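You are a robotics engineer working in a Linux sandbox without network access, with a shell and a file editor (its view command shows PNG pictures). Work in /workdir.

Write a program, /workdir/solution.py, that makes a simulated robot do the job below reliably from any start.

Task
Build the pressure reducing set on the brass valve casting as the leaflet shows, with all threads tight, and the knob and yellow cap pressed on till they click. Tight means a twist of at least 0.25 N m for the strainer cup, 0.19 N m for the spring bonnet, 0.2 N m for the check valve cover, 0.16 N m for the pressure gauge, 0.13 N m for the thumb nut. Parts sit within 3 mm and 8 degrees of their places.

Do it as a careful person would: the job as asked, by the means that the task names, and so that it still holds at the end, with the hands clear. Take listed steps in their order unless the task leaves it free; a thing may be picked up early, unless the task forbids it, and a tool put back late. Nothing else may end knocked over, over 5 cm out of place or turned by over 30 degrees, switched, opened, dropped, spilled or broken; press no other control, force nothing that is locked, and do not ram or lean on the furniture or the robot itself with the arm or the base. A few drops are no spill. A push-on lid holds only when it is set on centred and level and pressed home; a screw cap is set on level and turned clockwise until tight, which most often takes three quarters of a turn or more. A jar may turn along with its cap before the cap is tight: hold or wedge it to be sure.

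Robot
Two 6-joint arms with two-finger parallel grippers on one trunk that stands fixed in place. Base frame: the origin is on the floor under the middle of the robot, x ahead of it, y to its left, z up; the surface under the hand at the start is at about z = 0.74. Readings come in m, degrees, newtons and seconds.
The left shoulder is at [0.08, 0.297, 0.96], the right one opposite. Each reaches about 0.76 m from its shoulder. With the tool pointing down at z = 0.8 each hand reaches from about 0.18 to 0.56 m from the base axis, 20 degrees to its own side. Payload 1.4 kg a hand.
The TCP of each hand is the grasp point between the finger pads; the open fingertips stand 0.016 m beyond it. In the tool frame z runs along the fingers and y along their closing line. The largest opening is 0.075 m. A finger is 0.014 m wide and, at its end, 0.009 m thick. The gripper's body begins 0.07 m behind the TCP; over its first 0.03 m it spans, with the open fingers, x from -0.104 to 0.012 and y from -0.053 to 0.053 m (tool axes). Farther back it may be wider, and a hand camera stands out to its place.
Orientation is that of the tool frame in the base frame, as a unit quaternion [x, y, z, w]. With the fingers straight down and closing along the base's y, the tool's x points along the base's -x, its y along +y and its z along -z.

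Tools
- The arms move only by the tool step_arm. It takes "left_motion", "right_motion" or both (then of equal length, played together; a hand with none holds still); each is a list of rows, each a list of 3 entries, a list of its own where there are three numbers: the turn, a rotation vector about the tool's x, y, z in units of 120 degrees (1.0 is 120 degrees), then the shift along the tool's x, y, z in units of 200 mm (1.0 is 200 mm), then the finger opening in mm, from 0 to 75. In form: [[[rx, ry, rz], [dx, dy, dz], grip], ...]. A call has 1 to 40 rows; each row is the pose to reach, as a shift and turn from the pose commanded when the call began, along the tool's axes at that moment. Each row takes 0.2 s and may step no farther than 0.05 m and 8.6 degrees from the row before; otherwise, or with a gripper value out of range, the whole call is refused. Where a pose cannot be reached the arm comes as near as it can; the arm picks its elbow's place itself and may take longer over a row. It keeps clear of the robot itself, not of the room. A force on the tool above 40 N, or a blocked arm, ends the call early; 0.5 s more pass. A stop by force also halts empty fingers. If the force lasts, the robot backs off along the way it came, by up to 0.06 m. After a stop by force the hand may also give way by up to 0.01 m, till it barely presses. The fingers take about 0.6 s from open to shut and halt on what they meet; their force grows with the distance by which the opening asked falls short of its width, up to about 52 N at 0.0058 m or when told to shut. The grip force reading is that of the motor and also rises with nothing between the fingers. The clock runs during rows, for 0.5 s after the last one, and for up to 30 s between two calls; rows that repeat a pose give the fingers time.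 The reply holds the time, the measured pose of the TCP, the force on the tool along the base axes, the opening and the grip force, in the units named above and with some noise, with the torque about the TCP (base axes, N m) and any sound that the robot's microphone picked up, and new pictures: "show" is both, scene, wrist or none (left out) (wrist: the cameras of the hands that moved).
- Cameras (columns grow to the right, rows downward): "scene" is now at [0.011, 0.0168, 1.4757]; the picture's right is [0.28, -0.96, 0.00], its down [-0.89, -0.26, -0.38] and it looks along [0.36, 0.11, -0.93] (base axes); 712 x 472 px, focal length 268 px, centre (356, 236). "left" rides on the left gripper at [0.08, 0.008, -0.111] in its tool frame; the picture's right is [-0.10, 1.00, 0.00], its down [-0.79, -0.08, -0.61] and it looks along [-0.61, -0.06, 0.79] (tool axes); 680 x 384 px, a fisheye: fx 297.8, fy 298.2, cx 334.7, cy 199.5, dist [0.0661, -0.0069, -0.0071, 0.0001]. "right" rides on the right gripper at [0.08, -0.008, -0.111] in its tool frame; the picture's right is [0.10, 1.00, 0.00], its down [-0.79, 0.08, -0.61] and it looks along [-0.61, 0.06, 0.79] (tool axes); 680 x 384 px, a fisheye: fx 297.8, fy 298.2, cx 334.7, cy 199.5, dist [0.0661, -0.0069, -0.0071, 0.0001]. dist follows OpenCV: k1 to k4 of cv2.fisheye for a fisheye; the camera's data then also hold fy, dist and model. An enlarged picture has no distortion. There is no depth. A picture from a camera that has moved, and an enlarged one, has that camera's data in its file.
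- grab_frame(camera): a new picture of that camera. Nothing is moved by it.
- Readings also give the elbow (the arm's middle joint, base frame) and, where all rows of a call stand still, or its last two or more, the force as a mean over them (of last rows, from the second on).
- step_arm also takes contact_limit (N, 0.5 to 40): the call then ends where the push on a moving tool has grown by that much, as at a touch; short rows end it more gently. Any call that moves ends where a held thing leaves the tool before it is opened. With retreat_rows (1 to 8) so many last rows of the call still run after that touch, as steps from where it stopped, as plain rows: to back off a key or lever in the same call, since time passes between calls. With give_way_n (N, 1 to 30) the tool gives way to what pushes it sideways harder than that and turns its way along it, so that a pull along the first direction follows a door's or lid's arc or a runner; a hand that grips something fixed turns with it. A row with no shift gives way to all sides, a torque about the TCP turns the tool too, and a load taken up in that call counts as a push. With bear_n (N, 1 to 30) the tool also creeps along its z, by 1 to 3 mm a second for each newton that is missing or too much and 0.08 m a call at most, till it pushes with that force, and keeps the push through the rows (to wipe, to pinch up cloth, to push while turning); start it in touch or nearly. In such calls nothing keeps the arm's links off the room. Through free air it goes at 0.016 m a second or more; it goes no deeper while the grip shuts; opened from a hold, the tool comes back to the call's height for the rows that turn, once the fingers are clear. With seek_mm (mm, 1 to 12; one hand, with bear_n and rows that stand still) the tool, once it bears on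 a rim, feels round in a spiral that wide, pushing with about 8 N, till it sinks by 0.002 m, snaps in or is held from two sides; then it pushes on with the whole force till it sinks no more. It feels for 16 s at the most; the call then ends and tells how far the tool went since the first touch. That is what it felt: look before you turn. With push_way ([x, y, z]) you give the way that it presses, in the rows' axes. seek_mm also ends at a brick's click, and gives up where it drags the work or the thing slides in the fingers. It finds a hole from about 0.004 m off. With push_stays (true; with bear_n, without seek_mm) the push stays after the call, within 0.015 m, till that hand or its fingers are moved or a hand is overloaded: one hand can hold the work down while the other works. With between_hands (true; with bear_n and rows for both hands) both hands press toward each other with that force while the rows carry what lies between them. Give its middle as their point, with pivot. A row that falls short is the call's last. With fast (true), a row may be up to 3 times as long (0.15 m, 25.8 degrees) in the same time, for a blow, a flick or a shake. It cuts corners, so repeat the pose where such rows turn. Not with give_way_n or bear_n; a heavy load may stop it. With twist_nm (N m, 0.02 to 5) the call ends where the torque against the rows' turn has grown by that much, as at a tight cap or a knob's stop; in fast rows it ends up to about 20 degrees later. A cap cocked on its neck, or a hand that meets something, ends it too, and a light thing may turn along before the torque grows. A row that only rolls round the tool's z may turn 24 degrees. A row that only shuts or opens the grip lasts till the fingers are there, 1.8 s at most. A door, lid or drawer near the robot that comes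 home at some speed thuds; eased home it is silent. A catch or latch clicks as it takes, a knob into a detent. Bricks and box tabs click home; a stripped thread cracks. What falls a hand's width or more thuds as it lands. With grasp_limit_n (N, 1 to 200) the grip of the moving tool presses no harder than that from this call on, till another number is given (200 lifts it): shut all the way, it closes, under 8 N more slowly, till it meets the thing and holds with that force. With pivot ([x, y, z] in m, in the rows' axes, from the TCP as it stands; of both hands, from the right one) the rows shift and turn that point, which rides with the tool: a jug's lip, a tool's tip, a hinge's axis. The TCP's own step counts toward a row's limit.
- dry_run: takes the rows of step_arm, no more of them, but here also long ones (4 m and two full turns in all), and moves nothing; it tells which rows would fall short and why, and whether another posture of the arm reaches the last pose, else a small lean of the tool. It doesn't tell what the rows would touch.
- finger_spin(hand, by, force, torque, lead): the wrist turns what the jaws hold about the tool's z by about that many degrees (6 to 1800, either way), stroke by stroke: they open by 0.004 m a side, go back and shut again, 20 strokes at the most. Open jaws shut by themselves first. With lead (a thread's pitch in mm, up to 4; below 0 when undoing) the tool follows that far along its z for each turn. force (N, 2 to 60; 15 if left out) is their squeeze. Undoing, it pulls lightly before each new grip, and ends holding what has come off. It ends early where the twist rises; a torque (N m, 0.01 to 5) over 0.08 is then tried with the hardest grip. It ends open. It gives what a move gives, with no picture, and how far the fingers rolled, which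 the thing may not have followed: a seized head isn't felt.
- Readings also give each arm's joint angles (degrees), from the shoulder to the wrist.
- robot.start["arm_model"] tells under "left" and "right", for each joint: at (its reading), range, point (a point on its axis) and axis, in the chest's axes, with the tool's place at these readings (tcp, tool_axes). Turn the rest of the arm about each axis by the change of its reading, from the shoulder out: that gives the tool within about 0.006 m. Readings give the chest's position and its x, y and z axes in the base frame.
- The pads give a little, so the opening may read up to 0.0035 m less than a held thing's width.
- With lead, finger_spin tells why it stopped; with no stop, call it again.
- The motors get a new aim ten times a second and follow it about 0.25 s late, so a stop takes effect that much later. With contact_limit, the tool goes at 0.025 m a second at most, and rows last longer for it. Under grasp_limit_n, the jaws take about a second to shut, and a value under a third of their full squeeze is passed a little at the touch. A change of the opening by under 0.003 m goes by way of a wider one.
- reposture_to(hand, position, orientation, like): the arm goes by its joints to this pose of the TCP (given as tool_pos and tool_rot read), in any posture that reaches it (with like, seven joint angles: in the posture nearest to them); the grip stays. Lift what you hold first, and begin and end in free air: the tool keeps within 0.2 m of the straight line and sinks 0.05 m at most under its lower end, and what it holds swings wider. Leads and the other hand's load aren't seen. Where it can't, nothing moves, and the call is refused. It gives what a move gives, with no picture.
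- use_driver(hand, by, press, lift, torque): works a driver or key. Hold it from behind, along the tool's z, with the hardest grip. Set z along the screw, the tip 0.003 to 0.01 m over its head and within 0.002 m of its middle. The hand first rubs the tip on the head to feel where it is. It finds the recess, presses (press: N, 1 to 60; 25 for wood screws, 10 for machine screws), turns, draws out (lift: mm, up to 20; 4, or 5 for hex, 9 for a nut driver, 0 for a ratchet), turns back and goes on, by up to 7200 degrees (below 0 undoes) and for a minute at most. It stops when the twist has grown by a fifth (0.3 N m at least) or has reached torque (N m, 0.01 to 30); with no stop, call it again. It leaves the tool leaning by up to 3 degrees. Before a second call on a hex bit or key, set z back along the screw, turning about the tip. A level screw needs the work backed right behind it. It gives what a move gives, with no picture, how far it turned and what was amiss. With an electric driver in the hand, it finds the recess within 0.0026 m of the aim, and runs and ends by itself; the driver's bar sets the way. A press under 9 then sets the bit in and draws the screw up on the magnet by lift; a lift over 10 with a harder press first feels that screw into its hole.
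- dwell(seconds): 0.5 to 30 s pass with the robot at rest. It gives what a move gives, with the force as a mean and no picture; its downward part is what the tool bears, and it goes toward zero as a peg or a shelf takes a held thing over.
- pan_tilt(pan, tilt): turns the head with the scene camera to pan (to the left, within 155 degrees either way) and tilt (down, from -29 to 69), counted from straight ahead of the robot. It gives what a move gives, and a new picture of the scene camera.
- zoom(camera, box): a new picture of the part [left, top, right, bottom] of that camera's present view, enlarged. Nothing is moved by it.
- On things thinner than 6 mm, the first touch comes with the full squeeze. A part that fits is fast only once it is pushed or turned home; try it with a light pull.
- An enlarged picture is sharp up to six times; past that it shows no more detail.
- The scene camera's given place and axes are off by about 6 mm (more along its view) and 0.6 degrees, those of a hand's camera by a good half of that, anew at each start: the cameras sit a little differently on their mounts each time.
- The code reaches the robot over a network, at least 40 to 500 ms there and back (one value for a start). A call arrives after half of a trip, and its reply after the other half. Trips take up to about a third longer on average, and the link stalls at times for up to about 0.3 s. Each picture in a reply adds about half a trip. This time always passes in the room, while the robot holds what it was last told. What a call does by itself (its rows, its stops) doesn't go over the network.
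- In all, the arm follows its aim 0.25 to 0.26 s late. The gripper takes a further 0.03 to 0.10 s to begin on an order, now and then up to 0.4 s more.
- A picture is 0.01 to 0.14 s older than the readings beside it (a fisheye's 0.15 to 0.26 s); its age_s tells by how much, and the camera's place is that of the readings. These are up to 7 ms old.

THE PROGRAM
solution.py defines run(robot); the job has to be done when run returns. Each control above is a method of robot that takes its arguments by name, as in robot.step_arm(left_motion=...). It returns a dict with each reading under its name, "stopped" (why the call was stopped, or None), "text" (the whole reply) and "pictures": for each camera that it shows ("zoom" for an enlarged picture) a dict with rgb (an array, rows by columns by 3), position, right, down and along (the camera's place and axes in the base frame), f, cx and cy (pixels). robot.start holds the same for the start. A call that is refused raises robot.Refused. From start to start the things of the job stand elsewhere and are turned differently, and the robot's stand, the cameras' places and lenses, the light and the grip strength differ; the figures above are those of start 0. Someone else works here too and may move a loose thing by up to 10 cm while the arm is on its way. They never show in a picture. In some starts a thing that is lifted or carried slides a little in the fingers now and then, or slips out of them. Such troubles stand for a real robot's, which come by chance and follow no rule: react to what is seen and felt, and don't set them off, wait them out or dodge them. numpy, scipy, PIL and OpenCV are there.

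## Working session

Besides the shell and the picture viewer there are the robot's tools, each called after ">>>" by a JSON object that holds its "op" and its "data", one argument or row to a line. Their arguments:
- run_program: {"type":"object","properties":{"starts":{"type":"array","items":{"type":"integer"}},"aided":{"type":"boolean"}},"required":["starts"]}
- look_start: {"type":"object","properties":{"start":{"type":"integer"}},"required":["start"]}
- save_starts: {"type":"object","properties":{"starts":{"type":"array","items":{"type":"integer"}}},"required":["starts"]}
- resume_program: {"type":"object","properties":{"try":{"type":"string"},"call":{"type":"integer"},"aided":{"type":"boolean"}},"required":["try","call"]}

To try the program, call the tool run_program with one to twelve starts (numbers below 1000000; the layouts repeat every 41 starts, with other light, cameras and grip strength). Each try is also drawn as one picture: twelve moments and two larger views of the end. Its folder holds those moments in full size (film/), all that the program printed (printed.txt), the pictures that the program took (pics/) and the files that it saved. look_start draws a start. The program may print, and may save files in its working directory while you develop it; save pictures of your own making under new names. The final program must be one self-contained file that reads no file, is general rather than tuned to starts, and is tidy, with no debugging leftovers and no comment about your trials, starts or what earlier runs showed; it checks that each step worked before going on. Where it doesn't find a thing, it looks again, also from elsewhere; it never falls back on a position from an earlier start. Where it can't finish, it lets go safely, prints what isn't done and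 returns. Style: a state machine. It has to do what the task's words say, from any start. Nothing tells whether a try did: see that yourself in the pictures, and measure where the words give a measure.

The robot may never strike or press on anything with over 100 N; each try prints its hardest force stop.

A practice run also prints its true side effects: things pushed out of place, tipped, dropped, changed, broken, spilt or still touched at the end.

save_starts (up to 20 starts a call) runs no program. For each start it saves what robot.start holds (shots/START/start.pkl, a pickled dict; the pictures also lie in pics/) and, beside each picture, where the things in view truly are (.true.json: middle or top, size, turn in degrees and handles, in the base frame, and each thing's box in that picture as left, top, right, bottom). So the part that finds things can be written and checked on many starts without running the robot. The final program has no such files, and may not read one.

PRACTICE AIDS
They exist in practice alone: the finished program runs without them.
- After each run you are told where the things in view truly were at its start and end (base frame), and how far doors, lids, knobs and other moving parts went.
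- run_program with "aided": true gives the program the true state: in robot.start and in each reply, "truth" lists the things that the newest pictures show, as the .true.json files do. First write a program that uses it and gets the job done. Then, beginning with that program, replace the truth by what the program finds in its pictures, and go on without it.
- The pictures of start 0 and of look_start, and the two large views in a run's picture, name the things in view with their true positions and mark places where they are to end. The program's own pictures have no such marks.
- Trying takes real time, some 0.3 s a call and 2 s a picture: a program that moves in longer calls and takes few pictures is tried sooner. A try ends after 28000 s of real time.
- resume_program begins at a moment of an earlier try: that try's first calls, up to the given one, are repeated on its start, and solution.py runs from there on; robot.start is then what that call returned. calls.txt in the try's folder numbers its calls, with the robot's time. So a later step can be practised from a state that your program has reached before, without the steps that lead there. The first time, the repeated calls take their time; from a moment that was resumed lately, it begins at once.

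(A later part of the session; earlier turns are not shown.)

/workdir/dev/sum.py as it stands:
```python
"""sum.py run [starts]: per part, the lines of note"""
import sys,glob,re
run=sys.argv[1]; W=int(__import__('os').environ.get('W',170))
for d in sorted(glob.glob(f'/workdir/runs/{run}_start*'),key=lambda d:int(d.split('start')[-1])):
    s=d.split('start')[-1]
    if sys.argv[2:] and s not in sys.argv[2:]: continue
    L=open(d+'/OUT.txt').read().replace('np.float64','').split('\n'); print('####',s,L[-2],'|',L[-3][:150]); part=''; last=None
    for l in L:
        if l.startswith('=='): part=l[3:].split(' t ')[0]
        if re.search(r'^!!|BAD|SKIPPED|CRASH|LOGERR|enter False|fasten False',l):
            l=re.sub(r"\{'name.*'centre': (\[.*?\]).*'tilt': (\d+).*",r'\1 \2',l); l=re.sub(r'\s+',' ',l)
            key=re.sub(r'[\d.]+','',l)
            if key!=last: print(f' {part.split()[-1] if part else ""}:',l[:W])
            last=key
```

```bash
cd /workdir; ls runs | tail -20; python3 dev/sum.py 027 2>&1 | head -150
```

```text
026_start11
026_start13
026_start15
026_start16
026_start19
026_start2
026_start3
026_start8
027_start11
027_start12
027_start13
027_start16
027_start2
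027_start3
027_start4
027_start5
027_start6
027_start7
027_start8
027_start9
#### 2 END t 1902 cpu 196 | The set is built.
 seal:  enter False L[-0.1 -0. 57.7] S[-0.4 -0.2 52.8] E[ 0.6 -0.7 50.2] start 43 n 109
 plate: !! fetch the spring plate is not where it was seen t 688 n 513 [0.194, 0.18, 0.749] 0
 plate: !! fetch no way was found to take the spring plate t 746 n 560 [0.194, 0.18, 0.749] 0
 plate: SKIPPED spring plate
#### 3 END t 2376 cpu 285 | The set is built.
 seal:  enter False L[-0.7 -0.6 57.4] S[-0.8 -0.6 52.1] E[ 0.4 0.4 47.5] start 43 n 154
 valve: !! fetch no way was found to take the check valve t 1150 n 913 [0.181, 0.297, 0.75] 90
 valve: SKIPPED check valve
 lever: !! fetch the stop lever was handled often, to no avail t 2085 n 1683 [0.242, 0.018, 0.745] 2
 lever: SKIPPED stop lever
#### 4 END t 2918 cpu 225 | The set is built.
 cup:  fasten False 125 245 245 [-0.1 -0.5 48.1] F 0
 cup: !! fit FORCED mid-screw t 442 n 264 [0.406, -0.14, 0.818] 0
 cup:  SEEN dz 2.6 tilt 0 sh 0.81 TRUE [-1.02 1.08] dz 2 tilt 0 BAD t 486 n 295
 washer:  enter False L[-0. 0.5 62. ] S[ 0.7 0.4 59.3] E[-0.2 -0.7 54.2] start 50 n 941
 cover:  fasten False 69 84 85 85 85 [-0. 0.2 55.2] F -0
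 cover: !! fit FORCED mid-screw t 1813 n 1112 [0.419, -0.251, 0.809] 0
 cover:  SEEN dz 2.5 tilt 0 sh 0.74 TRUE [0.05 1.58] dz 3 tilt 0 BAD t 1860 n 1143
 gauge: !! fetch the fingers did not get down to the pressure gauge t 2125 n 1303 [0.334, 0.103, 0.775] 0
 nut:  fasten False 105 160 160 [-0.3 0. 60.6] F -1
 nut: !! fit FORCED mid-screw t 2645 n 1602 [0.399, -0.083, 0.808] 0
 nut:  SEEN dz 5.5 tilt 0 sh 0.83 TRUE [-1.19 1.62] dz 5 tilt 0 BAD t 2695 n 1634
#### 5 END t 2655 cpu 320 | The set is built.
 mesh: !! fetch the fingers did not get down to the strainer mesh t 225 n 168 [0.602, 0.42, 0.794] 0
 ring:  SEEN None sh 0.47 TRUE [-1.17 2.88] dz -1 tilt 14 BAD t 751 n 559
 ring: !! check the slip ring is not seen to be in its place t 751 n 559 [0.424, -0.16, 0.807] 14
 ring:  SEEN None sh 0.51 TRUE [-1.17 2.88] dz -1 tilt 14 BAD t 782 n 587
 ring: !! fetch no way was found to take the slip ring t 914 n 704 [0.424, -0.16, 0.807] 14
 ring: SKIPPED slip ring
 lever: !! fit there is no room to fit the stop lever t 2175 n 1657 [0.349, -0.025, 0.776] 1
 lever: SKIPPED stop lever
#### 6 END t 2118 cpu 208 | The set is built.
 seal:  enter False L[ 0.2 -0.2 58.2] S[ 1. 0.6 53.1] E[ 1.2 -2.4 52.1] start 43 n 102
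 seal: !! check the cup seal is not seen to be in its place t 185 n 128 [0.449, -0.134, 0.784] 0
 knob: !! check the setting knob is not seen to be in its place t 1068 n 774 [0.467, -0.198, 0.864] 0
 gauge: !! check the pressure gauge is not seen to be in its place t 1734 n 1250 [0.48, -0.318, 0.8] 0
#### 7 END t 3442 cpu 456 | The set is built.
 mesh:  enter False L[ 1. 0.5 59.9] S[ 1.3 0.2 54.1] E[ 1.6 -2.2 53.1] start 38 n 175
 mesh:  enter False L[ 0.8 0. 58.1] S[ 0.9 -0.1 55.3] E[ 1.4 -1.8 54.4] start 38 n 205
 plate: !! check the spring plate is not seen to be in its place t 839 n 602 [0.499, -0.183, 0.841] 0
 washer:  enter False L[-1. -0.2 61.6] S[ 2.1 0.9 57.9] E[ 3. -1. 56.5] start 50 n 875
 washer:  enter False L[-0.5 -0.8 63.3] S[-0.8 -0.5 57.6] E[ 0.5 0.3 56.1] start 50 n 892
 washer:  enter False L[ 0.2 -0.1 65.1] S[ 0.6 0.1 55.4] E[-0. -1. 53.7] start 50 n 909
 washer:  enter False L[ 0.3 -0. 65.6] S[ 0.2 0.2 56.4] E[ 0.1 -1.5 54.9] start 50 n 926
 washer:  enter False L[ 1. 0.6 64.7] S[ 0.1 0.2 56.2] E[ 0.3 -1.5 54.6] start 50 n 943
 washer: !! fit the fibre washer did not go in t 1369 n 945 [0.506, -0.133, 0.818] 19
 valve: !! check the check valve is not seen to be in its place t 1522 n 1076 [0.505, -0.13, 0.795] 0
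 cap: !! fetch no way was found to take the test point cap t 1811 n 1272 [0.54, -0.038, 0.748] 90
 cap: SKIPPED test point cap
 lever: !! check the stop lever is not seen to be in its place t 2439 n 1751 [0.482, -0.32, 0.794] 0
 lever: !! find the stop lever was not found t 2646 n 1896 [0.482, -0.32, 0.794] 0
 lever: SKIPPED stop lever
#### 8 END t 2842 cpu 319 | The set is built.
 washer: !! fetch no way was found to take the fibre washer t 1034 n 827 [0.454, 0.071, 0.766] 0
 washer: SKIPPED fibre washer
 valve:  enter False L[ 0.3 -0.1 64.2] S[ 0.1 0. 58.5] E[ 0.2 -2.2 57.3] start 40 n 933
 cover: !! fetch the check valve cover is not where it was seen t 1192 n 965 [0.554, -0.18, 0.753] 0
 cap:  enter False L[-0.5 0.4 57.1] S[ 0.4 -0.1 53.2] E[-0.4 0.5 52. ] start 47 n 1260
 cap:  enter False L[-0.2 -0.2 57.3] S[-0.3 0. 53.5] E[-1.1 1.3 52. ] start 47 n 1276
 cap:  enter False L[ 0.5 -0.4 58.4] S[ 0.6 0.1 53.1] E[-0.5 1.5 52.2] start 47 n 1293
 cap:  enter False L[-0.3 0. 57.6] S[ 0.2 0.3 53. ] E[ 0.1 -3.1 52.6] start 47 n 1310
 cap:  enter False L[-0.8 0.4 57.4] S[-0.4 0.6 53. ] E[-1.3 1.4 51.6] start 47 n 1327
 cap: !! fit the test point cap did not go in t 1726 n 1329 [0.377, -0.389, 0.82] 176
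 cap:  enter False L[-0.5 0.5 57. ] S[-0.8 1.1 53.4] E[-1.5 2.8 51.9] start 47 n 1388
 cap:  enter False L[-0.9 0.5 56.5] S[-0.6 1.1 53.4] E[-1.5 1.8 52.2] start 47 n 1404
 cap:  enter False L[ 0.3 -0.3 58.2] S[ 0.3 0.5 52.7] E[-0.3 -2.5 52.2] start 47 n 1421
 cap:  enter False L[-0.3 -0.1 56.8] S[ 0.6 -0.7 52.9] E[ 0.3 -3.4 52. ] start 47 n 1437
 cap:  enter False L[-0.3 0.1 57. ] S[-0.1 -0.1 53.2] E[ 0. -2.7 52.3] start 47 n 1453
 cap: !! fit the test point cap did not go in t 1927 n 1455 [0.378, -0.391, 0.821] 174
 cap:  enter False L[ 1. -0.1 57.6] S[ 1.9 -1. 52.3] E[ 1.1 0.5 51.4] start 47 n 1512
 cap:  enter False L[ 1. -0.6 58. ] S[ 1.6 -0. 52.6] E[ 1. 1.1 51.8] start 47 n 1529
 cap:  enter False L[-0.8 0.4 57. ] S[ 0.7 0.5 52.6] E[ 0.1 1.3 51.7] start 47 n 1546
 cap:  enter False L[-1.1 0.4 56.6] S[ 0. 0.7 52.6] E[-0.9 1.1 51.9] start 47 n 1562
 cap:  enter False L[ 0. -0.1 57. ] S[ 0. 0.8 52.4] E[-1. 1.2 51.6] start 47 n 1583
 cap: !! fit the test point cap did not go in t 2135 n 1585 [0.378, -0.388, 0.82] 176
 cap:  enter False L[ 0.2 -0.1 58.6] S[-0.2 0.3 52.7] E[-0.7 1.1 51.8] start 47 n 1645
 cap:  enter False L[ 0.1 1. 57. ] S[ 0.7 0.3 52.4] E[ 0.1 1.2 51.7] start 47 n 1662
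 cap:  enter False L[-0.1 0.5 57.7] S[-0.4 0.6 52.6] E[-0.9 1.8 51.6] start 47 n 1679
 cap:  enter False L[ 0.1 0.7 56.9] S[ 1.3 0.2 52.5] E[ 0.7 1.7 51.7] start 47 n 1696
 cap:  enter False L[-0.6 -0.3 56.8] S[-1. 0.6 52.9] E[-1.6 1.7 51.7] start 47 n 1712
 cap: !! fit the test point cap did not go in t 2341 n 1714 [0.377, -0.389, 0.821] 175
 cap: SKIPPED test point cap
#### 9 END t 2361 cpu 285 | The set is built.
 washer: !! fetch the fingers did not close on the fibre washer as they should t 975 n 736 [0.414, 0.06, 0.766] 0
 washer:  enter False L[ 1. 0.1 65.6] S[ 0.7 0.7 59.3] E[ 1. 0.1 59.1] start 50 n 790
 washer:  enter False L[-0.5 -0.5 63.2] S[-1.1 -0.9 58.2] E[ 0.5 -3. 57.1] start 50 n 807
 washer:  enter False L[ 0.4 0.3 64.1] S[ 0.7 -0.3 58.8] E[ 2. -2.3 58.2] start 50 n 841
 cover: !! fetch the check valve cover is not where it was seen t 1236 n 921 [0.321, -0.106, 0.755] 102
 cover: !! fetch the check valve cover was handled often, to no avail t 1604 n 1271 [0.307, -0.215, 0.755] 104
 cover: SKIPPED check valve cover
 gauge:  enter False L[ 1.1 0.5 55.6] S[ 0.4 0.6 53. ] E[ 0.2 -0.7 51.8] start 44 n 1408
 gauge:  enter False L[-0.2 0.6 54.9] S[ 0.1 0.1 54. ] E[-0.3 -1.1 52.6] start 44 n 1427
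 gauge:  enter False L[ 0.1 0.2 54.1] S[ 0.2 0.2 53.7] E[-0. -1. 52.7] start 44 n 1442
 gauge:  enter False L[-1.2 -0.3 54.4] S[-1. -0.6 54. ] E[-1.6 -0.8 52.3] start 44 n 1457
#### 11 END t 2044 cpu 256 | The set is built.
 ring:  SEEN None sh 0.49 TRUE [-1.22 1.9 ] dz -2 tilt 15 BAD t 656 n 460
 ring: !! check the slip ring is not seen to be in its place t 656 n 460 [0.335, -0.301, 0.807] 15
 ring:  SEEN None sh 0.50 TRUE [-1.22 1.9 ] dz -2 tilt 15 BAD t 692 n 492
 ring: !! fetch no way was found to take the slip ring t 852 n 608 [0.335, -0.301, 0.807] 15
 ring: SKIPPED slip ring
 valve:  enter False L[ 0.2 -0. 64.4] S[-1.8 0.7 57.3] E[-1.9 1.6 57.6] start 40 n 967
 nut: !! fetch the thumb nut is not where it was seen t 1971 n 1370 [0.181, 0.164, 0.747] 0
 nut: !! fetch no way was found to take the thumb nut t 1994 n 1391 [0.181, 0.164, 0.747] 0
 nut: SKIPPED thumb nut
#### 12 END t 1851 cpu 196 | The set is built.
 cup: !! fetch the fingers did not get down to the strainer cup t 243 n 222 [0.436, -0.365, 0.761] 93
#### 13 END t 2519 cpu 242 | The set is built.
 cup: !! fetch the fingers did not get down to the strainer cup t 296 n 233 [0.643, 0.31, 0.76] 93
 gauge:  fasten False 193! 234 226! 234 23 6! [ 5 8 14 6 12 8 5 3 8 10 8 12 6 9 8 11 11 7 10 8 10 9 ]False 2! [ 8 7 9 9 11 7 8 11 7 9 11 11 7 12 6 11 10 7 11 10 8 11 ]False 3! [ 
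#### 16 END t 2085 cpu 248 | The set is built.
 seal:  enter False L[-0.8 -0.8 56.9] S[-0.4 -0.5 53.1] E[ 0.4 -1.6 51.6] start 43 n 106
 seal:  enter False L[-0.2 0. 57.4] S[-1.4 -0.9 52.4] E[-1.5 -0.5 51.6] start 43 n 123
 gauge: !! fit the pressure gauge slipped out of the fingers t 1394 n 1060 None
 lever: !! fetch no way was found to take the stop lever t 1712 n 1289 [0.301, 0.193, 0.766] 0
 lever: !! fetch the fingers did not close on the stop lever as they should t 1753 n 1326 [0.301, 0.193, 0.766] 0
 lever: !! fetch no way was found to take the stop lever t 1770 n 1349 [0.301, 0.193, 0.766] 0
 lever: !! fetch the fingers did not close on the stop lever as they should t 1810 n 1384 [0.301, 0.193, 0.766] 0
 lever: SKIPPED stop lever
```

```bash
cd /workdir; wc -l src/*.py dev/*.py; cat dev/z.py; cat dev/y.py; cat dev/sum.py
```

```text
   257 src/a_geom.py
   208 src/b_bench.py
   325 src/c_arm.py
   254 src/d_shapes.py
   137 src/e_kit.py
    44 src/f_hand.py
   245 src/g_plan.py
    87 src/h_rig.py
   353 src/i_find.py
   266 src/j_scene.py
   344 src/k_hands.py
   230 src/l_fit.py
   147 src/m_job.py
    40 dev/base0.py
    17 dev/calls.py
    33 dev/dl.py
    36 dev/fake.py
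    42 dev/h.py
    12 dev/lint.py
    21 dev/m1.py
     8 dev/m2.py
    12 dev/m3.py
    12 dev/m4.py
    48 dev/m5.py
    10 dev/m6.py
    37 dev/m7.py
    25 dev/m8.py
    12 dev/n1.py
    17 dev/p0.py
     5 dev/p1.py
    14 dev/p2.py
    37 dev/p3.py
    12 dev/p4.py
    17 dev/p5.py
    28 dev/p6.py
    17 dev/p7.py
    10 dev/p8.py
     4 dev/p9.py
    37 dev/rp.py
    24 dev/s1.py
    10 dev/s2.py
    20 dev/s3.py
    16 dev/s4.py
     7 dev/s5.py
     6 dev/show.py
    14 dev/sum.py
     9 dev/t1.py
    35 dev/t10.py
    12 dev/t11.py
    15 dev/t12.py
     8 dev/t13.py
    21 dev/t14.py
    13 dev/t15.py
    11 dev/t16.py
    13 dev/t17.py
    17 dev/t2.py
    20 dev/t3.py
    41 dev/t4.py
    28 dev/t5.py
    12 dev/t6.py
    10 dev/t7.py
    35 dev/t8.py
    15 dev/t9.py
    17 dev/u1.py
     9 dev/u2.py
    10 dev/u3.py
    11 dev/u4.py
    99 dev/vis0.py
   102 dev/x_asm.py
    47 dev/x_close.py
    20 dev/x_dry.py
    21 dev/x_fric.py
    19 dev/x_fric2.py
    13 dev/x_fric3.py
    17 dev/x_fric4.py
    19 dev/x_fric5.py
    30 dev/x_r.py
    25 dev/x_touch.py
   121 dev/y.py
    18 dev/z.py
  4470 total
# forced faults, to exercise the recovery states
ONCE=set()
def once(*key):
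    new=key not in ONCE; ONCE.add(key); return new
if START==4:
    _rg=Fitting.regrip
    def regrip(F,turn,z):
        _rg(F,turn,z)
        if F.screwed>400*DEG and F.kind.name in('strainer cup','check valve cover','thumb nut') and once('rg',F.kind.name): raise Trouble('FORCED mid-screw')
    Fitting.regrip=regrip
if START in(6,7):
    _done=Fitting.is_done
    def is_done(F,part):
        n=F.kind.name
        if START==6 and n in('cup seal','setting knob','pressure gauge') and once(1,n): print('FORCED look again'); return False
        if START==7 and n in('spring plate','check valve','stop lever') and (once(1,n) or once(2,n)): print('FORCED retake'); return False
        return _done(F,part)
    Fitting.is_done=is_done


# ---- dev logging wrappers (never changes what the program decides, but for skipping a part that fails)
import resource
def T_of(job,name,cam='right'):
    R=job.robot; t=R.truth.get(name); return t
def wrapm(cls,name,after=None,before=None):
    f=getattr(cls,name)
    def g(self,*a,**k):
        c=before(self,*a,**k) if before else None
        r=f(self,*a,**k)
        if after:
            try: after(self,r,c,*a,**k)
            except Exception: print('LOGERR',traceback.format_exc()[-400:])
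        return r
    g.__name__=name; setattr(cls,name,g)
JOB=None; LASTV={}; REC=[]
def rec(tag,**k):
    """keeps the last wide+zoom poses (pictures are in pics/ by call number) and the scene"""
    S=JOB.scene; ps=lambda s:s and (s.p,s.R)
    REC.append(dict(tag=tag,n=JOB.robot.n,views=dict(LASTV),casting=ps(S.casting),fitted=list(S.fitted),loose={n:ps(s) for n,s in S.loose.items()},board=(S.board.centre,S.board.yaw),leaflet=ps(S.leaflet),
                    arms={h:(*a.pose,a.width) for h,a in JOB.rig.arms.items()},truth={o['name']:o for o in JOB.robot.last.get('truth') or []},alltruth=dict(JOB.robot.truth),**k))
    pickle.dump(REC,open('REC.pkl','wb'))
def _v(key,v): LASTV[key+'0']=LASTV.get(key); LASTV[key]=(JOB.robot.npic,v.p,v.R)
wrapm(Rig,'hand_view',lambda s,r,c,*a,**k:(_v('wide',r[0]),LASTV.__setitem__('mat',r[1])))
wrapm(Rig,'hand_zoom',lambda s,r,c,*a,**k:_v('zoom',r))
Q=[]
for _n in ('confirm','search','follow'): wrapm(Evidence,_n,lambda s,r,c,*a,_n=_n,**k:Q.append(f'{_n[0]}{r.quality:.2f}'))
SH=[]; _refine=refine
def refine(*a,**k): r=_refine(*a,**k); SH.append(round(float(r[1]),2)); return r
def clr(*a,**k): Q.clear(); SH.clear()
def off_of():
    return at_height(JOB.scene.casting.p-JOB.robot.truth['valve casting']['centre'],0) if 'valve casting' in JOB.robot.truth else np.zeros(3)
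def a_survey(s,r,c,*a):
    print(f'SURVEY t {JOB.robot.t:.0f} missing',[k.name for k in s.missing()],'casting',s.casting.p[:2]*1000,f'{azimuth(s.casting.R[:,0])/DEG:.0f} sh {SH[0]}','tilted',{n:round(angle_between(p.axis,UP)/DEG) for n,p in s.loose.items() if p.axis[2]<.999},f'mem {resource.getrusage(0).ru_maxrss/1000:.0f}'); rec('survey')
wrapm(Scene,'survey',a_survey,clr)
wrapm(Scene,'look_round',lambda s,r,c,arm,pt:(print('  scan',arm.hand,pt[:2],[k.name for k in s.missing()]),rec('scan',point=pt)))
_look_at=Scene.look_at
def look_at(self,arm,kind):
    clr(); was=self.loose[kind.name]
    f=None
    try: f=_look_at(self,arm,kind); return f
    finally:
        t=JOB.robot.truth.get(kind.name,{})
        print(f'  look {arm.hand[0]} {kind.name} mat {LASTV["mat"]:d}',*Q[:4],SH,'moved',f and (f.middle-was.middle)*1000,'tilt',f and round(angle_between(f.axis,UP)/DEG),t.get('tilt'),f'n {JOB.robot.n}'); rec('look',kind=kind.name,hand=arm.hand,was=(was.p,was.R))
Scene.look_at=look_at
_lac=Scene.look_at_casting
def look_at_casting(self,arm,wide,point,others):
    clr(); was=self.casting
    try: return _lac(self,arm,wide,point,others)
    finally:
        print(f'    port mat {LASTV["mat"]:d}',*Q,SH,'moved',(self.casting.at(was.local(point))-point)[:2]*1000,f'{wrap(azimuth(self.casting.R[:,0])-azimuth(was.R[:,0]))/DEG:.1f}'); rec('port',point=point,was=(was.p,was.R),kind=JOB.todo[0].name)
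Scene.look_at_casting=look_at_casting
wrapm(Handling,'pick',lambda s,r,c,kind,g:print(f'  pick {g.arm.hand[0]} {kind.name} c {g.cost:.1f} lean {g.lean/DEG:.0f} at',g.p[:2],f'w {g.width:.0f}/{g.arm.width:.1f} ok {r} t {JOB.robot.t:.0f}'))
wrapm(Handling,'close_on',lambda s,r,c,kind,part,g:print('    closed at',(g.arm.pose[0]-g.p)*1000))
wrapm(Fitting,'retake',None,lambda F,part:print('    RETAKE'))
wrapm(Handling,'put_down',lambda s,r,c:print('  put',s.scene.loose[s.kind.name].p,'q',s.quarters))
wrapm(Handling,'slide_casting',lambda s,r,c,shift:print('  slid',shift*1000,(s.scene.casting.p-c)*1000),lambda s,shift:s.scene.casting.p.copy())
wrapm(Handling,'look_at_held',lambda s,r,c:(print('    held',SH,'d',(s.held.p-s.taken.p)*1000,'axis',s.held.axis[:2]/DEG),rec('held',kind=s.kind.name,held=(s.held.p,s.held.R),taken=(s.taken.p,s.taken.R))),clr)
def where(F): p,R=F.arm.pose; return ((p+R@F.offset-F.site.at(0))*1000).round(1)
wrapm(Fitting,'plan',lambda F,r,c,*a:print(f'    yaw {F.yaw/DEG:.0f} span {F.on/DEG:.0f} {F.back/DEG:.0f} d {norm((F.site.at(0)-base_of("right"))[:2])*1000:.0f}'))
TR=[]
wrapm(Fitting,'line_up',lambda F,r,c,*a:TR.append(f'L{where(F)}'))
wrapm(Fitting,'sink',lambda F,r,c,*a:TR.append(f'S{where(F)}'))
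def a_enter(F,r,c): print('    enter',r,*TR,f'E{where(F)}' if 'mean force' in str(F.arm.reply.keys()) and F.arm.aim is None else '',f'start {F.kind.start*1000:.0f}',f'n {JOB.robot.n}'); TR.clear()
wrapm(Fitting,'enter',a_enter)
wrapm(Fitting,'stroke',lambda F,r,c,*a,**k:None if k.get('fast') else TR.append(f"{r[0]/DEG:.0f}{'!' if r[1] else ''}"))
wrapm(Arm,'twist',lambda A,r,c,*a,**k:TR.append(f'{A.torque[2]*100:.0f}'))
wrapm(Fitting,'tighten',lambda F,r,c,*a:TR.append(f']{r}'),lambda F,*a:TR.append('['))
_fasten=Fitting.fasten
def fasten(F):
    try: return _fasten(F)
    finally:
        if F.kind.fix: print('    fasten',F.fast,*TR,where(F),f'F {F.arm.force[2]:.0f}')
        TR.clear()
Fitting.fasten=fasten
def true_seat(kind):
    R=JOB.robot; t={o['name']:o for o in R.last.get('truth') or []}.get(kind.name); c=R.truth.get('valve casting')
    if not t or not c: return None
    d=(np.array(t['centre'])-c['centre']-kind.port*heading(c['yaw']*DEG))[:2]*1000
    return d,(t['foot_top_z'][0]-.74-kind.seat)*1000,t['tilt']
def a_inspect(F,so,c,*a):
    n=len(np.arange(F.kind.seat,F.kind.mouth+2*MM,3*MM)); t=true_seat(F.kind); bad=t and ((F.kind.round and norm(t[0])>4) or abs(t[1])>2 or (t[2]>5 and not(F.kind.either_way and t[2]>175)))
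    print('    SEEN',so and f'dz {(so.p[2]-TABLE_Z-F.kind.seat)*1000:.1f} tilt {angle_between(so.axis,UP)/DEG:.0f}',f'sh {max(SH[-n:]):.2f}','TRUE',t and f'{t[0]} dz {t[1]:.0f} tilt {t[2]}','BAD' if bad else '',f't {JOB.robot.t:.0f} n {JOB.robot.n}'); rec('check',kind=F.kind.name,true=t)
wrapm(Fitting,'inspect',a_inspect)
_choose=Job.choose
def choose(self):
    if self.todo and getattr(self,'cur',None)!=self.todo[0].name:
        self.cur=self.todo[0].name; print(f'== {self.cur} t {self.robot.t:.0f}'); stash(self.robot,self,self.cur) if STASH else None
    if self.todo and self.todo[0].name==STOP_AT: return self.finish
    return _choose(self)
Job.choose=choose
_after=Job.after
def after(self,state,trouble):
    print('!!',state.__name__,str(trouble)[:200],f't {self.robot.t:.0f} n {self.robot.n}',self.robot.truth.get(self.todo[0].name) if self.todo else ''); TR and print('    tr',*TR); TR.clear()
    if SKIP and self.setbacks>=SKIP and state!=self.set_up and self.todo and self.setbacks<SKIP+3:
        print('SKIPPED',self.todo[0].name); self.fitting=None; del self.todo[0]; self.setbacks=self.handlings=0; self.hands.spurned.clear(); self.skips=getattr(self,'skips',0)+1
        if self.skips>3: self.todo=[]
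        self.scene.missing=lambda S=self.scene:[k for k in self.todo if k.name not in S.loose]
        return self.recover if self.todo else self.finish
    return _after(self,state,trouble)
Job.after=after
def guard(f):
    def g(self):
        try: return f(self)
        except (Trouble,self.robot.Refused): raise
        except Exception as e: print('CRASH',traceback.format_exc()[-1500:]); raise Trouble('crash '+repr(e))
    g.__name__=f.__name__; return g
for _n in ('set_up','choose','place_casting','find','fetch','fit','check','revisit','advance','recover','finish'): setattr(Job,_n,guard(getattr(Job,_n)))
import fcntl,ctypes
_sv=Scene.survey
def survey(self,*a):
    with open('/workdir/tmp/lock','w') as L:
        fcntl.flock(L,fcntl.LOCK_EX)
        try: return _sv(self,*a)
        finally: ctypes.CDLL('libc.so.6').malloc_trim(0)
Scene.survey=survey
SKIP,STOP_AT,STASH=3,None,False
def run(robot):
    global JOB
    robot=Counted(robot); JOB=Job(robot); robot.rig=JOB.rig; JOB.run(); print(f'END t {robot.t:.0f} cpu {time.process_time():.0f}')
"""sum.py run [starts]: per part, the lines of note"""
import sys,glob,re
run=sys.argv[1]; W=int(__import__('os').environ.get('W',170))
for d in sorted(glob.glob(f'/workdir/runs/{run}_start*'),key=lambda d:int(d.split('start')[-1])):
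    s=d.split('start')[-1]
    if sys.argv[2:] and s not in sys.argv[2:]: continue
    L=open(d+'/OUT.txt').read().replace('np.float64','').split('\n'); print('####',s,L[-2],'|',L[-3][:150]); part=''; last=None
    for l in L:
        if l.startswith('=='): part=l[3:].split(' t ')[0]
        if re.search(r'^!!|BAD|SKIPPED|CRASH|LOGERR|enter False|fasten False',l):
            l=re.sub(r"\{'name.*'centre': (\[.*?\]).*'tilt': (\d+).*",r'\1 \2',l); l=re.sub(r'\s+',' ',l)
            key=re.sub(r'[\d.]+','',l)
            if key!=last: print(f' {part.split()[-1] if part else ""}:',l[:W])
            last=key
```

```bash
cd /workdir; : > dev/z.py; cat src/a_geom.py src/b_bench.py
```

```text
"""Builds the pressure reducing set on the brass valve casting."""
import heapq
import itertools
import re
from functools import cached_property, lru_cache, partial

import cv2
import numpy as np

cv2.setNumThreads(1)

MM = 0.001
DEG = np.pi / 180
UP = np.array([0.0, 0.0, 1.0])
TABLE_Z = 0.74
DOWN = np.diag([-1.0, 1.0, -1.0])


class Trouble(Exception):
    """A step did not work out; the state machine decides what comes next."""


# ---------------------------------------------------------------- geometry

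def norm(v):
    return np.sqrt(np.sum(np.square(v), axis=-1))


def unit(v):
    v = np.asarray(v, float)
    return v / (norm(v)[..., None] + 1e-12)


def cross(a, b):
    a, b = np.asarray(a), np.asarray(b)
    return np.stack([a[..., 1] * b[..., 2] - a[..., 2] * b[..., 1],
                     a[..., 2] * b[..., 0] - a[..., 0] * b[..., 2],
                     a[..., 0] * b[..., 1] - a[..., 1] * b[..., 0]], -1)


def rot(vector):
    return cv2.Rodrigues(np.asarray(vector, float))[0]


def rotvec(R):
    axis = np.array([R[2, 1] - R[1, 2], R[0, 2] - R[2, 0], R[1, 0] - R[0, 1]]) / 2
    sine, cosine = norm(axis), (np.trace(R) - 1) / 2
    if cosine < -0.99:
        return cv2.Rodrigues(R)[0].ravel()
    return axis * (np.arctan2(sine, cosine) / sine if sine > 1e-9 else 1.0)


def rot_z(angle):
    return rot(UP * angle)


def rot_between(a, b):
    """The smallest rotation that takes direction a to direction b."""
    axis = cross(a, b)
    if norm(axis) < 1e-9:
        return np.eye(3) if a @ b > 0 else rot(np.pi * across(a))
    return rot(unit(axis) * np.arctan2(norm(axis), a @ b))


def across(a):
    return unit(cross(a, [1.0, 0, 0] if abs(a[0]) < 0.8 else [0, 1.0, 0]))


def angle_between(a, b):
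    return np.arctan2(norm(cross(a, b)), a @ b)


def heading(angle):
    return np.array([np.cos(angle), np.sin(angle), 0.0])


def azimuth(v):
    return np.arctan2(v[1], v[0])


def wrap(angle):
    return (angle + np.pi) % (2 * np.pi) - np.pi


def at_height(point, z):
    return np.array([point[0], point[1], z])


def from_quaternion(q):
    q = unit(q)
    return rot(unit(q[:3]) * 2 * np.arctan2(norm(q[:3]), q[3]))


def to_quaternion(R):
    vector = rotvec(R)
    return np.r_[unit(vector) * np.sin(norm(vector) / 2), np.cos(norm(vector) / 2)]


def gauss_newton(residual, x, step, rounds=3):
    """Least squares by finite differences; gives the solution and its information matrix."""
    for _ in range(rounds):
        r = residual(x)
        J = np.stack([(residual(x + d) - r) / s for d, s in zip(np.diag(step), step)], 1)
        info = J.T @ J
        x = x - np.linalg.solve(info, J.T @ r)
    return x, info


# ---------------------------------------------------------------- pictures

class View:
    """A picture with the pose and lens of the camera that took it."""

    def __init__(self, picture):
        self.rgb = np.ascontiguousarray(picture["rgb"])
        self.p = np.array(picture["position"], float)
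        u, _, vt = np.linalg.svd(np.array([picture[k] for k in ("right", "down", "along")], float).T)
        self.R = u @ vt
        self.f = np.array([picture["f"], picture.get("fy", picture["f"])], float)
        self.centre = np.array([picture["cx"], picture["cy"]], float)
        self.dist = np.array(picture["dist"]) if picture.get("model") == "fisheye" else None
        self.size = np.array(self.rgb.shape[1::-1])
        self.cache = {}

    def posed(self, p, R):
        other = object.__new__(View)
        other.__dict__.update(self.__dict__, p=p, R=R)
        return other

    def _stretch(self, angle):
        k, a2 = self.dist, angle * angle
        return 1 + a2 * (k[0] + a2 * (k[1] + a2 * (k[2] + a2 * k[3])))

    def project(self, points):
        d = (points - self.p) @ self.R
        if self.dist is None:
            return self.centre + self.f * d[..., :2] / np.maximum(d[..., 2:], 1e-6)
        r = norm(d[..., :2]) + 1e-12
        angle = np.minimum(np.arctan2(r, d[..., 2]), 1.5)
        return self.centre + self.f * d[..., :2] * (angle * self._stretch(angle) / r)[..., None]

    def ray(self, pixels):
        xy = (np.asarray(pixels, float) - self.centre) / self.f
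        if self.dist is None:
            return unit(np.concatenate([xy, np.ones_like(xy[..., :1])], -1)) @ self.R.T
        r = norm(xy)[..., None] + 1e-12
        angle = r
        for _ in range(8):
            angle = r / self._stretch(angle)
        return np.concatenate([xy / r * np.sin(angle), np.cos(angle)], -1) @ self.R.T

    def on_plane(self, pixels, z):
        return hit_plane(self.p, self.ray(pixels), z)

    def shows(self, pixels, margin=0):
        return np.all((pixels >= margin) & (pixels <= self.size - 1 - margin), axis=-1)

    def scale(self, point):
        """Pixels per metre at that point."""
        d = point - self.p
        return self.f[0] / (norm(d) if self.dist is not None else max(d @ self.R[:, 2], 1e-3))


def hit_plane(origin, rays, z):
    return origin + rays * ((z - origin[2]) / np.minimum(rays[..., 2:], -1e-6))


def sample(image, pixels):
    """Bilinear samples at an array of pixels; zero outside the picture."""
    flat = np.asarray(pixels, np.float32).reshape(-1, 2)
    count = len(flat)
    flat = np.concatenate([flat, np.zeros((-count % 256 + 256, 2), np.float32)]).reshape(-1, 256, 2)
    values = cv2.remap(image, flat, None, cv2.INTER_LINEAR)
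    return values.reshape(-1, *image.shape[2:])[:count].reshape(pixels.shape[:-1] + image.shape[2:])


def blur(image, sigma):
    return cv2.GaussianBlur(image, (0, 0), sigma)


def shrink(mask, size):
    return cv2.erode(mask.astype(np.uint8), np.ones((size, size), np.uint8)) > 0


def grow(mask, size):
    return cv2.dilate(mask.astype(np.uint8), cv2.getStructuringElement(cv2.MORPH_ELLIPSE, (size, size))) > 0


def tone(view, sigma):
    """The picture on a scale where edges weigh much the same in light and in shade."""
    sigma = max(0.6, round(sigma * 2) / 2)
    if view.cache.get("sigma") != sigma:
        view.cache.update(sigma=sigma, tone=blur(np.sqrt(view.rgb.astype(np.float32) + 8), sigma))
    return view.cache["tone"]


def find_edges(view, points, tangents, reach, usable=None):
    """Looks across each model edge for the picture's edge.

    Gives the edge pixels, their normals and their weights.
    """
    pixels = view.project(points)
    along = unit(view.project(points + 1e-4 * tangents) - pixels)
    normals = along[:, ::-1] * [1, -1]
    reach = max(reach * view.scale(points.mean(0)), 2.0)
    step = max(0.5, reach / 10)
    offsets = np.arange(-12, 13) * step
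    line = pixels[:, None] + offsets[:, None] * normals[:, None]
    image = tone(view, 0.8 * step)
    strip = sum(sample(image, line + k * max(step, 1.2) * along[:, None]) for k in (-1, 0, 1)) / 3
    slope = norm(strip[:, 2:] - strip[:, :-2]) * max(0.8 * step, 1.0) / step
    peak = (slope[:, 1:-1] >= slope[:, :-2]) & (slope[:, 1:-1] > slope[:, 2:])
    merit = peak * np.sqrt(slope[:, 1:-1]) * np.exp(-(offsets[2:-2] / reach) ** 2 * 1.5)
    best = merit.argmax(1) + 1
    before, top, after = (slope[np.arange(len(best)), best + k] for k in (-1, 0, 1))
    fraction = np.clip(0.5 * (before - after) / (before - 2 * top + after - 1e-9), -0.5, 0.5)
    found = pixels + (offsets[best + 1] + fraction * step)[:, None] * normals
    weight = np.clip((top - 0.15) / 0.6, 0, 1) * (merit.max(1) > 0) * view.shows(pixels, reach + 3)
    if usable is not None:
        weight = weight * usable(pixels)
    return found, normals, weight


def fit_edges(model, x, sigma, reaches, noise=0.4 * MM):
    """Moves the parameters x till the model's edges lie on the pictures' edges.

    model(x) gives a list of (place, tangents, usable), where place(x) gives a view and the
    edge points for parameters near x. sigma is how far each parameter may be from its first value.
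    Gives the parameters, the share of edges that were met, and the parameters' deviations.
    """
    start, sigma = np.array(x, float), np.array(sigma, float)
    x, steps = start, np.diag(np.minimum(sigma, 0.01) * 0.01)
    for reach in reaches:
        rows, gaps, weights = [], [], []
        for place, tangents, usable in model(x):
            view, points = place(x)
            if not len(points):
                continue
            found, normals, weight = find_edges(view, points, tangents, reach, usable)
            pixels, scale = view.project(points), view.scale(points.mean(0))
            moved = [place(x + d) for d in steps]
            rows.append(np.stack([np.sum((v.project(X) - pixels) * normals, 1) for v, X in moved], 1)
                        / np.diag(steps) / scale)
            gaps.append(np.sum((found - pixels) * normals, 1) / scale)
            seen = view.shows(pixels, 4) & (usable(pixels) > 0 if usable else True)
            weights.append(np.where(seen, weight, -1))
        if not rows:
            return x, 0.0, sigma
        J, gap, weight = np.concatenate(rows), np.concatenate(gaps), np.concatenate(weights)
        change = np.zeros(len(x))
        for width in (0.7, 0.4, 0.3, 0.3):
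            w = np.maximum(weight, 0) / (1 + ((gap - J @ change) / (width * reach)) ** 2) ** 2 / noise ** 2
            info = (J.T * w) @ J + np.diag(sigma ** -2)
            change = np.linalg.solve(info, (J.T * w) @ gap + (start - x) / sigma ** 2)
        x = x + change
    met = np.maximum(weight, 0) * np.exp(-((gap - J @ change) / (0.6 * reaches[-1])) ** 2)
    return x, met.sum() / max(np.sum(weight >= 0), 1), np.sqrt(np.diag(np.linalg.inv(info)))


# ---------------------------------------------------------------- the bench as the head camera sees it

BOARD_SIZE = np.array([0.264, 0.34])
BOARD_Z = 0.754
WORK_AREA = (-0.197, -0.625, 0.315)
MAP_ORIGIN = np.array([0.10, -0.70])
MAP_SHAPE = (720, 1400)


def plane_grid(origin, shape, step, z):
    x, y = (np.arange(n, dtype=np.float32) * step + o for n, o in zip(shape, origin))
    return np.stack([*np.meshgrid(x, y, indexing="ij"), np.full(shape, z, np.float32)], -1)


def in_strips(function, grid):
    """Works through a large grid a few rows at a time, to spare memory."""
    return np.concatenate([function(grid[k:k + 64]).astype(np.float32) for k in range(0, len(grid), 64)])


def warp(image, view, grid):
    return cv2.remap(image, in_strips(view.project, grid), None, cv2.INTER_LINEAR)


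def mat_mask(rgb):
    r, g, b = np.moveaxis(blur(rgb, 1).astype(np.float32) + 1, -1, 0)
    return (g > 1.07 * r) & (g < 1.9 * r) & (g > 0.95 * b) & (g < 1.6 * b) & (g > 22)


def wood_mask(rgb):
    r, g, b = np.moveaxis(blur(rgb, 1).astype(np.float32) + 1, -1, 0)
    return (r > 0.995 * g) & (r > 1.22 * b) & (r < 1.7 * g) & (r > 70)


class Board:
    """The kit board, whose known size also tells the head camera's height and tilt."""

    def __init__(self, centre, yaw):
        self.centre, self.yaw = at_height(centre, BOARD_Z), yaw

    def to_world(self, local):
        return self.centre + np.asarray(local) @ rot_z(self.yaw).T

    def outside(self, points):
        """Distance beyond the board's outline; negative over the board."""
        return np.max(np.abs(self.to_local(points)[..., :2]) - BOARD_SIZE / 2, axis=-1)

    def to_local(self, points):
        return (points - self.centre) @ rot_z(self.yaw)

    def in_work_area(self, points):
        local = self.to_local(points)
        return (local[..., 0] > WORK_AREA[0]) & (local[..., 1] > WORK_AREA[1]) & (local[..., 1] < WORK_AREA[2])


def match_pattern(vote, origin, step, boxes, degrees):
    """Where a pattern of weighted boxes fits a map of votes best: the share met, the place and the yaw."""
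    reach = max(norm(np.abs(np.array(box[:2])).max(0)) for box in boxes)
    grid = plane_grid([-step * int(reach / step)] * 2, [2 * int(reach / step) + 1] * 2, step, 0)
    best = (-np.inf,)
    for yaw in np.asarray(degrees) * DEG:
        local = (grid @ rot_z(yaw))[..., :2]
        pattern = sum(weight * np.all((local > low) & (local < high), -1) for low, high, weight in boxes)
        score = cv2.filter2D(vote, -1, (pattern / np.abs(pattern).sum()).astype(np.float32),
                             borderType=cv2.BORDER_CONSTANT)
        _, top, _, (column, row) = cv2.minMaxLoc(score)
        if top > best[0]:
            best = (top, origin[:2] + step * np.array([row, column]), yaw)
    return best


def outline_board(tiles):
    """The board's rough place: where a rectangle of its size holds most wood."""
    step, half = 2 * MM, BOARD_SIZE / 2
    grid = plane_grid(MAP_ORIGIN, np.array(MAP_SHAPE) // 2, step, BOARD_Z)
    vote = sum(warp(wood_mask(view.rgb).astype(np.float32) - mat_mask(view.rgb), view, grid) for view in tiles)
    share, centre, yaw = match_pattern(np.clip(vote, -1, 1), MAP_ORIGIN, step,
                                       [(-half, half, 2), (-half - 8 * MM, half + 8 * MM, -1)], np.arange(-12, 13, 1.5))
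    if share < 0.4:
        raise Trouble("the kit board was not found")
    return Board(centre, yaw)


def fit_board(tiles):
    """Gives the board and the correction (rise, turn) of the head camera's pose."""
    rough = outline_board(tiles)
    eye = rot_z(-rough.yaw) @ (tiles[0].p - rough.centre)
    points, tangents = [], []
    for axis, sign in itertools.product((0, 1), (-1, 1)):
        line = np.zeros((70, 3))
        line[:, axis] = sign * BOARD_SIZE[axis] / 2
        line[:, 1 - axis] = np.linspace(-0.48, 0.48, 70) * BOARD_SIZE[1 - axis]
        if sign * (eye[axis] - line[0, axis]) > 0:
            line[:, 2] = TABLE_Z - BOARD_Z
        points.append(line)
        tangents.append(np.tile(np.eye(3)[1 - axis], (70, 1)))
    points, tangents = np.concatenate(points), np.concatenate(tangents)
    entries = []
    for view in tiles:
        seen = view.shows(view.project(rough.to_world(points)), 25)
        rgb = view.rgb.astype(np.float32) + 4
        warmth = np.clip(110 + 600 * np.log(rgb[..., :1] / rgb[..., 1:2]), 0, 120)
        warm = view.posed(view.p, view.R)
        warm.rgb, warm.cache = np.repeat(warmth.astype(np.uint8), 3, 2), {}

        def place(x, warm=warm, local=points[seen]):
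            board = Board(rough.centre[:2] + x[:2], rough.yaw + x[2])
            return warm.posed(warm.p + UP * x[3], rot([x[4], x[5], 0]) @ warm.R), board.to_world(local)

        entries.append((place, tangents[seen] @ rot_z(rough.yaw).T, None))
    x, share, _ = fit_edges(lambda x: entries, np.zeros(6), [0.03, 0.03, 0.05, 0.01, 0.01, 0.01],
                            np.array([12, 8, 5, 3, 2, 1.2, 1.0]) * MM)
    if share < 0.35:
        raise Trouble("the kit board's edges were not found")
    return Board(rough.centre[:2] + x[:2], rough.yaw + x[2]), x[3], rot([x[4], x[5], 0])


def mat_texture(view, grid):
    """The fine mottling of the bench mat on a 1 mm grid, and where the mat is seen."""
    if "mottle" not in view.cache:
        light = np.log(view.rgb.astype(np.float32) @ np.float32([0.3, 0.55, 0.15]) + 4)
        view.cache["mottle"] = np.dstack([blur(light, 0.6), shrink(mat_mask(view.rgb), 5)])
    light, seen = np.moveaxis(warp(view.cache["mottle"], view, grid), -1, 0)
    seen = (seen > 0.99).astype(np.float32)
    fine, wide = (blur(light * seen, s) / (blur(seen, s) + 1e-4) for s in (1.3, 5))
    return np.clip(fine - wide, -0.05, 0.05) * seen, seen


class MatMap:
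    """The mat's mottling, by which a hand camera tells where it truly is."""

    def __init__(self, tiles):
        self.grid = plane_grid(MAP_ORIGIN, MAP_SHAPE, MM, TABLE_Z)
        self.texture = np.zeros(MAP_SHAPE, np.float32)
        self.weight = np.zeros(MAP_SHAPE, np.float32)
        for view in tiles:
            self.add(view)

    def add(self, view):
        corners = view.on_plane(view.size * np.array([[0, 0], [0, 1], [1, 0], [1, 1]]), TABLE_Z)
        part = self.window(corners.min(0), corners.max(0))
        if min(self.weight[part].shape) < 10:
            return
        texture, seen = mat_texture(view, self.grid[part])
        del view.cache["mottle"]
        weight = np.minimum(cv2.distanceTransform(seen.astype(np.uint8), cv2.DIST_L2, 3), 20)
        weight = np.maximum(weight - 2, 0)
        total = self.weight[part] + weight
        self.texture[part] = (self.texture[part] * self.weight[part] + texture * weight) / (total + 1e-6)
        self.weight[part] = total

    @staticmethod
    def window(low, high):
        first, last = (np.clip((p[:2] - MAP_ORIGIN) / MM, 0, MAP_SHAPE).astype(int) for p in (low, high))
        return slice(first[0], last[0]), slice(first[1], last[1])

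    def match(self, view, search, half=16):
        """Patches of the mat: where the view's pose puts them, and where they are."""
        middle = view.on_plane([340, 130], TABLE_Z)
        span = np.clip(1.3 * (view.p[2] - TABLE_Z), 0.2, 0.32)
        part = self.window(middle - span, middle + span)
        grid = self.grid[part]
        if min(grid.shape[:2]) < 50:
            return np.zeros((2, 0, 3))
        texture, seen = mat_texture(view, grid)
        seen = shrink(seen, 5).astype(np.float32)
        texture *= seen
        full = cv2.blur(seen, (2 * half + 1,) * 2) > 0.7
        pitch = int(np.clip(np.sqrt(full.sum() / (60 if search > 10 else 160)), 9, 40))
        pairs, wide = [], half + search
        for i, j in np.argwhere(full[half:-half:pitch, half:-half:pitch]) * pitch + half:
            a, b = i + part[0].start, j + part[1].start
            if min(a, b) < wide or a + wide >= MAP_SHAPE[0] or b + wide >= MAP_SHAPE[1]:
                continue
            score = cv2.matchTemplate(self.texture[a - wide:a + wide + 1, b - wide:b + wide + 1],
                                      texture[i - half:i + half + 1, j - half:j + half + 1],
                                      cv2.TM_CCOEFF_NORMED)
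            _, top, _, (x, y) = cv2.minMaxLoc(score)
            if top < 0.5 or not (0 < x < 2 * search and 0 < y < 2 * search):
                continue
            dx, dy = (0.5 * (lo - hi) / (lo - 2 * top + hi - 1e-9)
                      for lo, hi in (score[y, x - 1:x + 2:2], score[y - 1:y + 2:2, x]))
            pairs.append((grid[i, j], grid[i, j] + MM * np.array([y + dy - search, x + dx - search, 0])))
        return np.array(pairs, float).reshape(-1, 2, 3).transpose(1, 0, 2)

    def locate(self, view, searches):
        """The view at its true pose and the information on that pose (shift, turn), or None."""
        for search in searches:
            seen, true = self.match(view, search)
            if len(seen) < 10:
                return None
            rays = seen - view.p
            slant = np.clip(0.2 / norm(rays), 0.4, 1.0)
            gaps = (true - seen)[:, :2]
            support = np.sum(norm(gaps[:, None] - gaps) < 0.25 * search * MM, axis=1)
            x = np.r_[gaps[support.argmax()], 0, 0, 0, 0]

            def miss(x):
                return (hit_plane(view.p + x[:3], rays @ rot(x[3:]).T, TABLE_Z) - true)[:, :2]

            for width in np.array([0.3, 0.2, 0.1, 0.06]) * search * MM + 0.4 * MM:
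                weight = slant / (1 + (norm(miss(x)) / width) ** 2) / (0.7 * MM)
                x, info = gauss_newton(
                    lambda x: np.r_[(miss(x) * weight[:, None]).ravel(), x / 0.05], x, np.full(6, 1e-5), 1)
            view = view.posed(view.p + x[:3], rot(x[3:]) @ view.R)
        good = norm(miss(x)) < 1.0 * MM
        return (view, info) if good.sum() >= max(10, 0.5 * len(good)) else None
```

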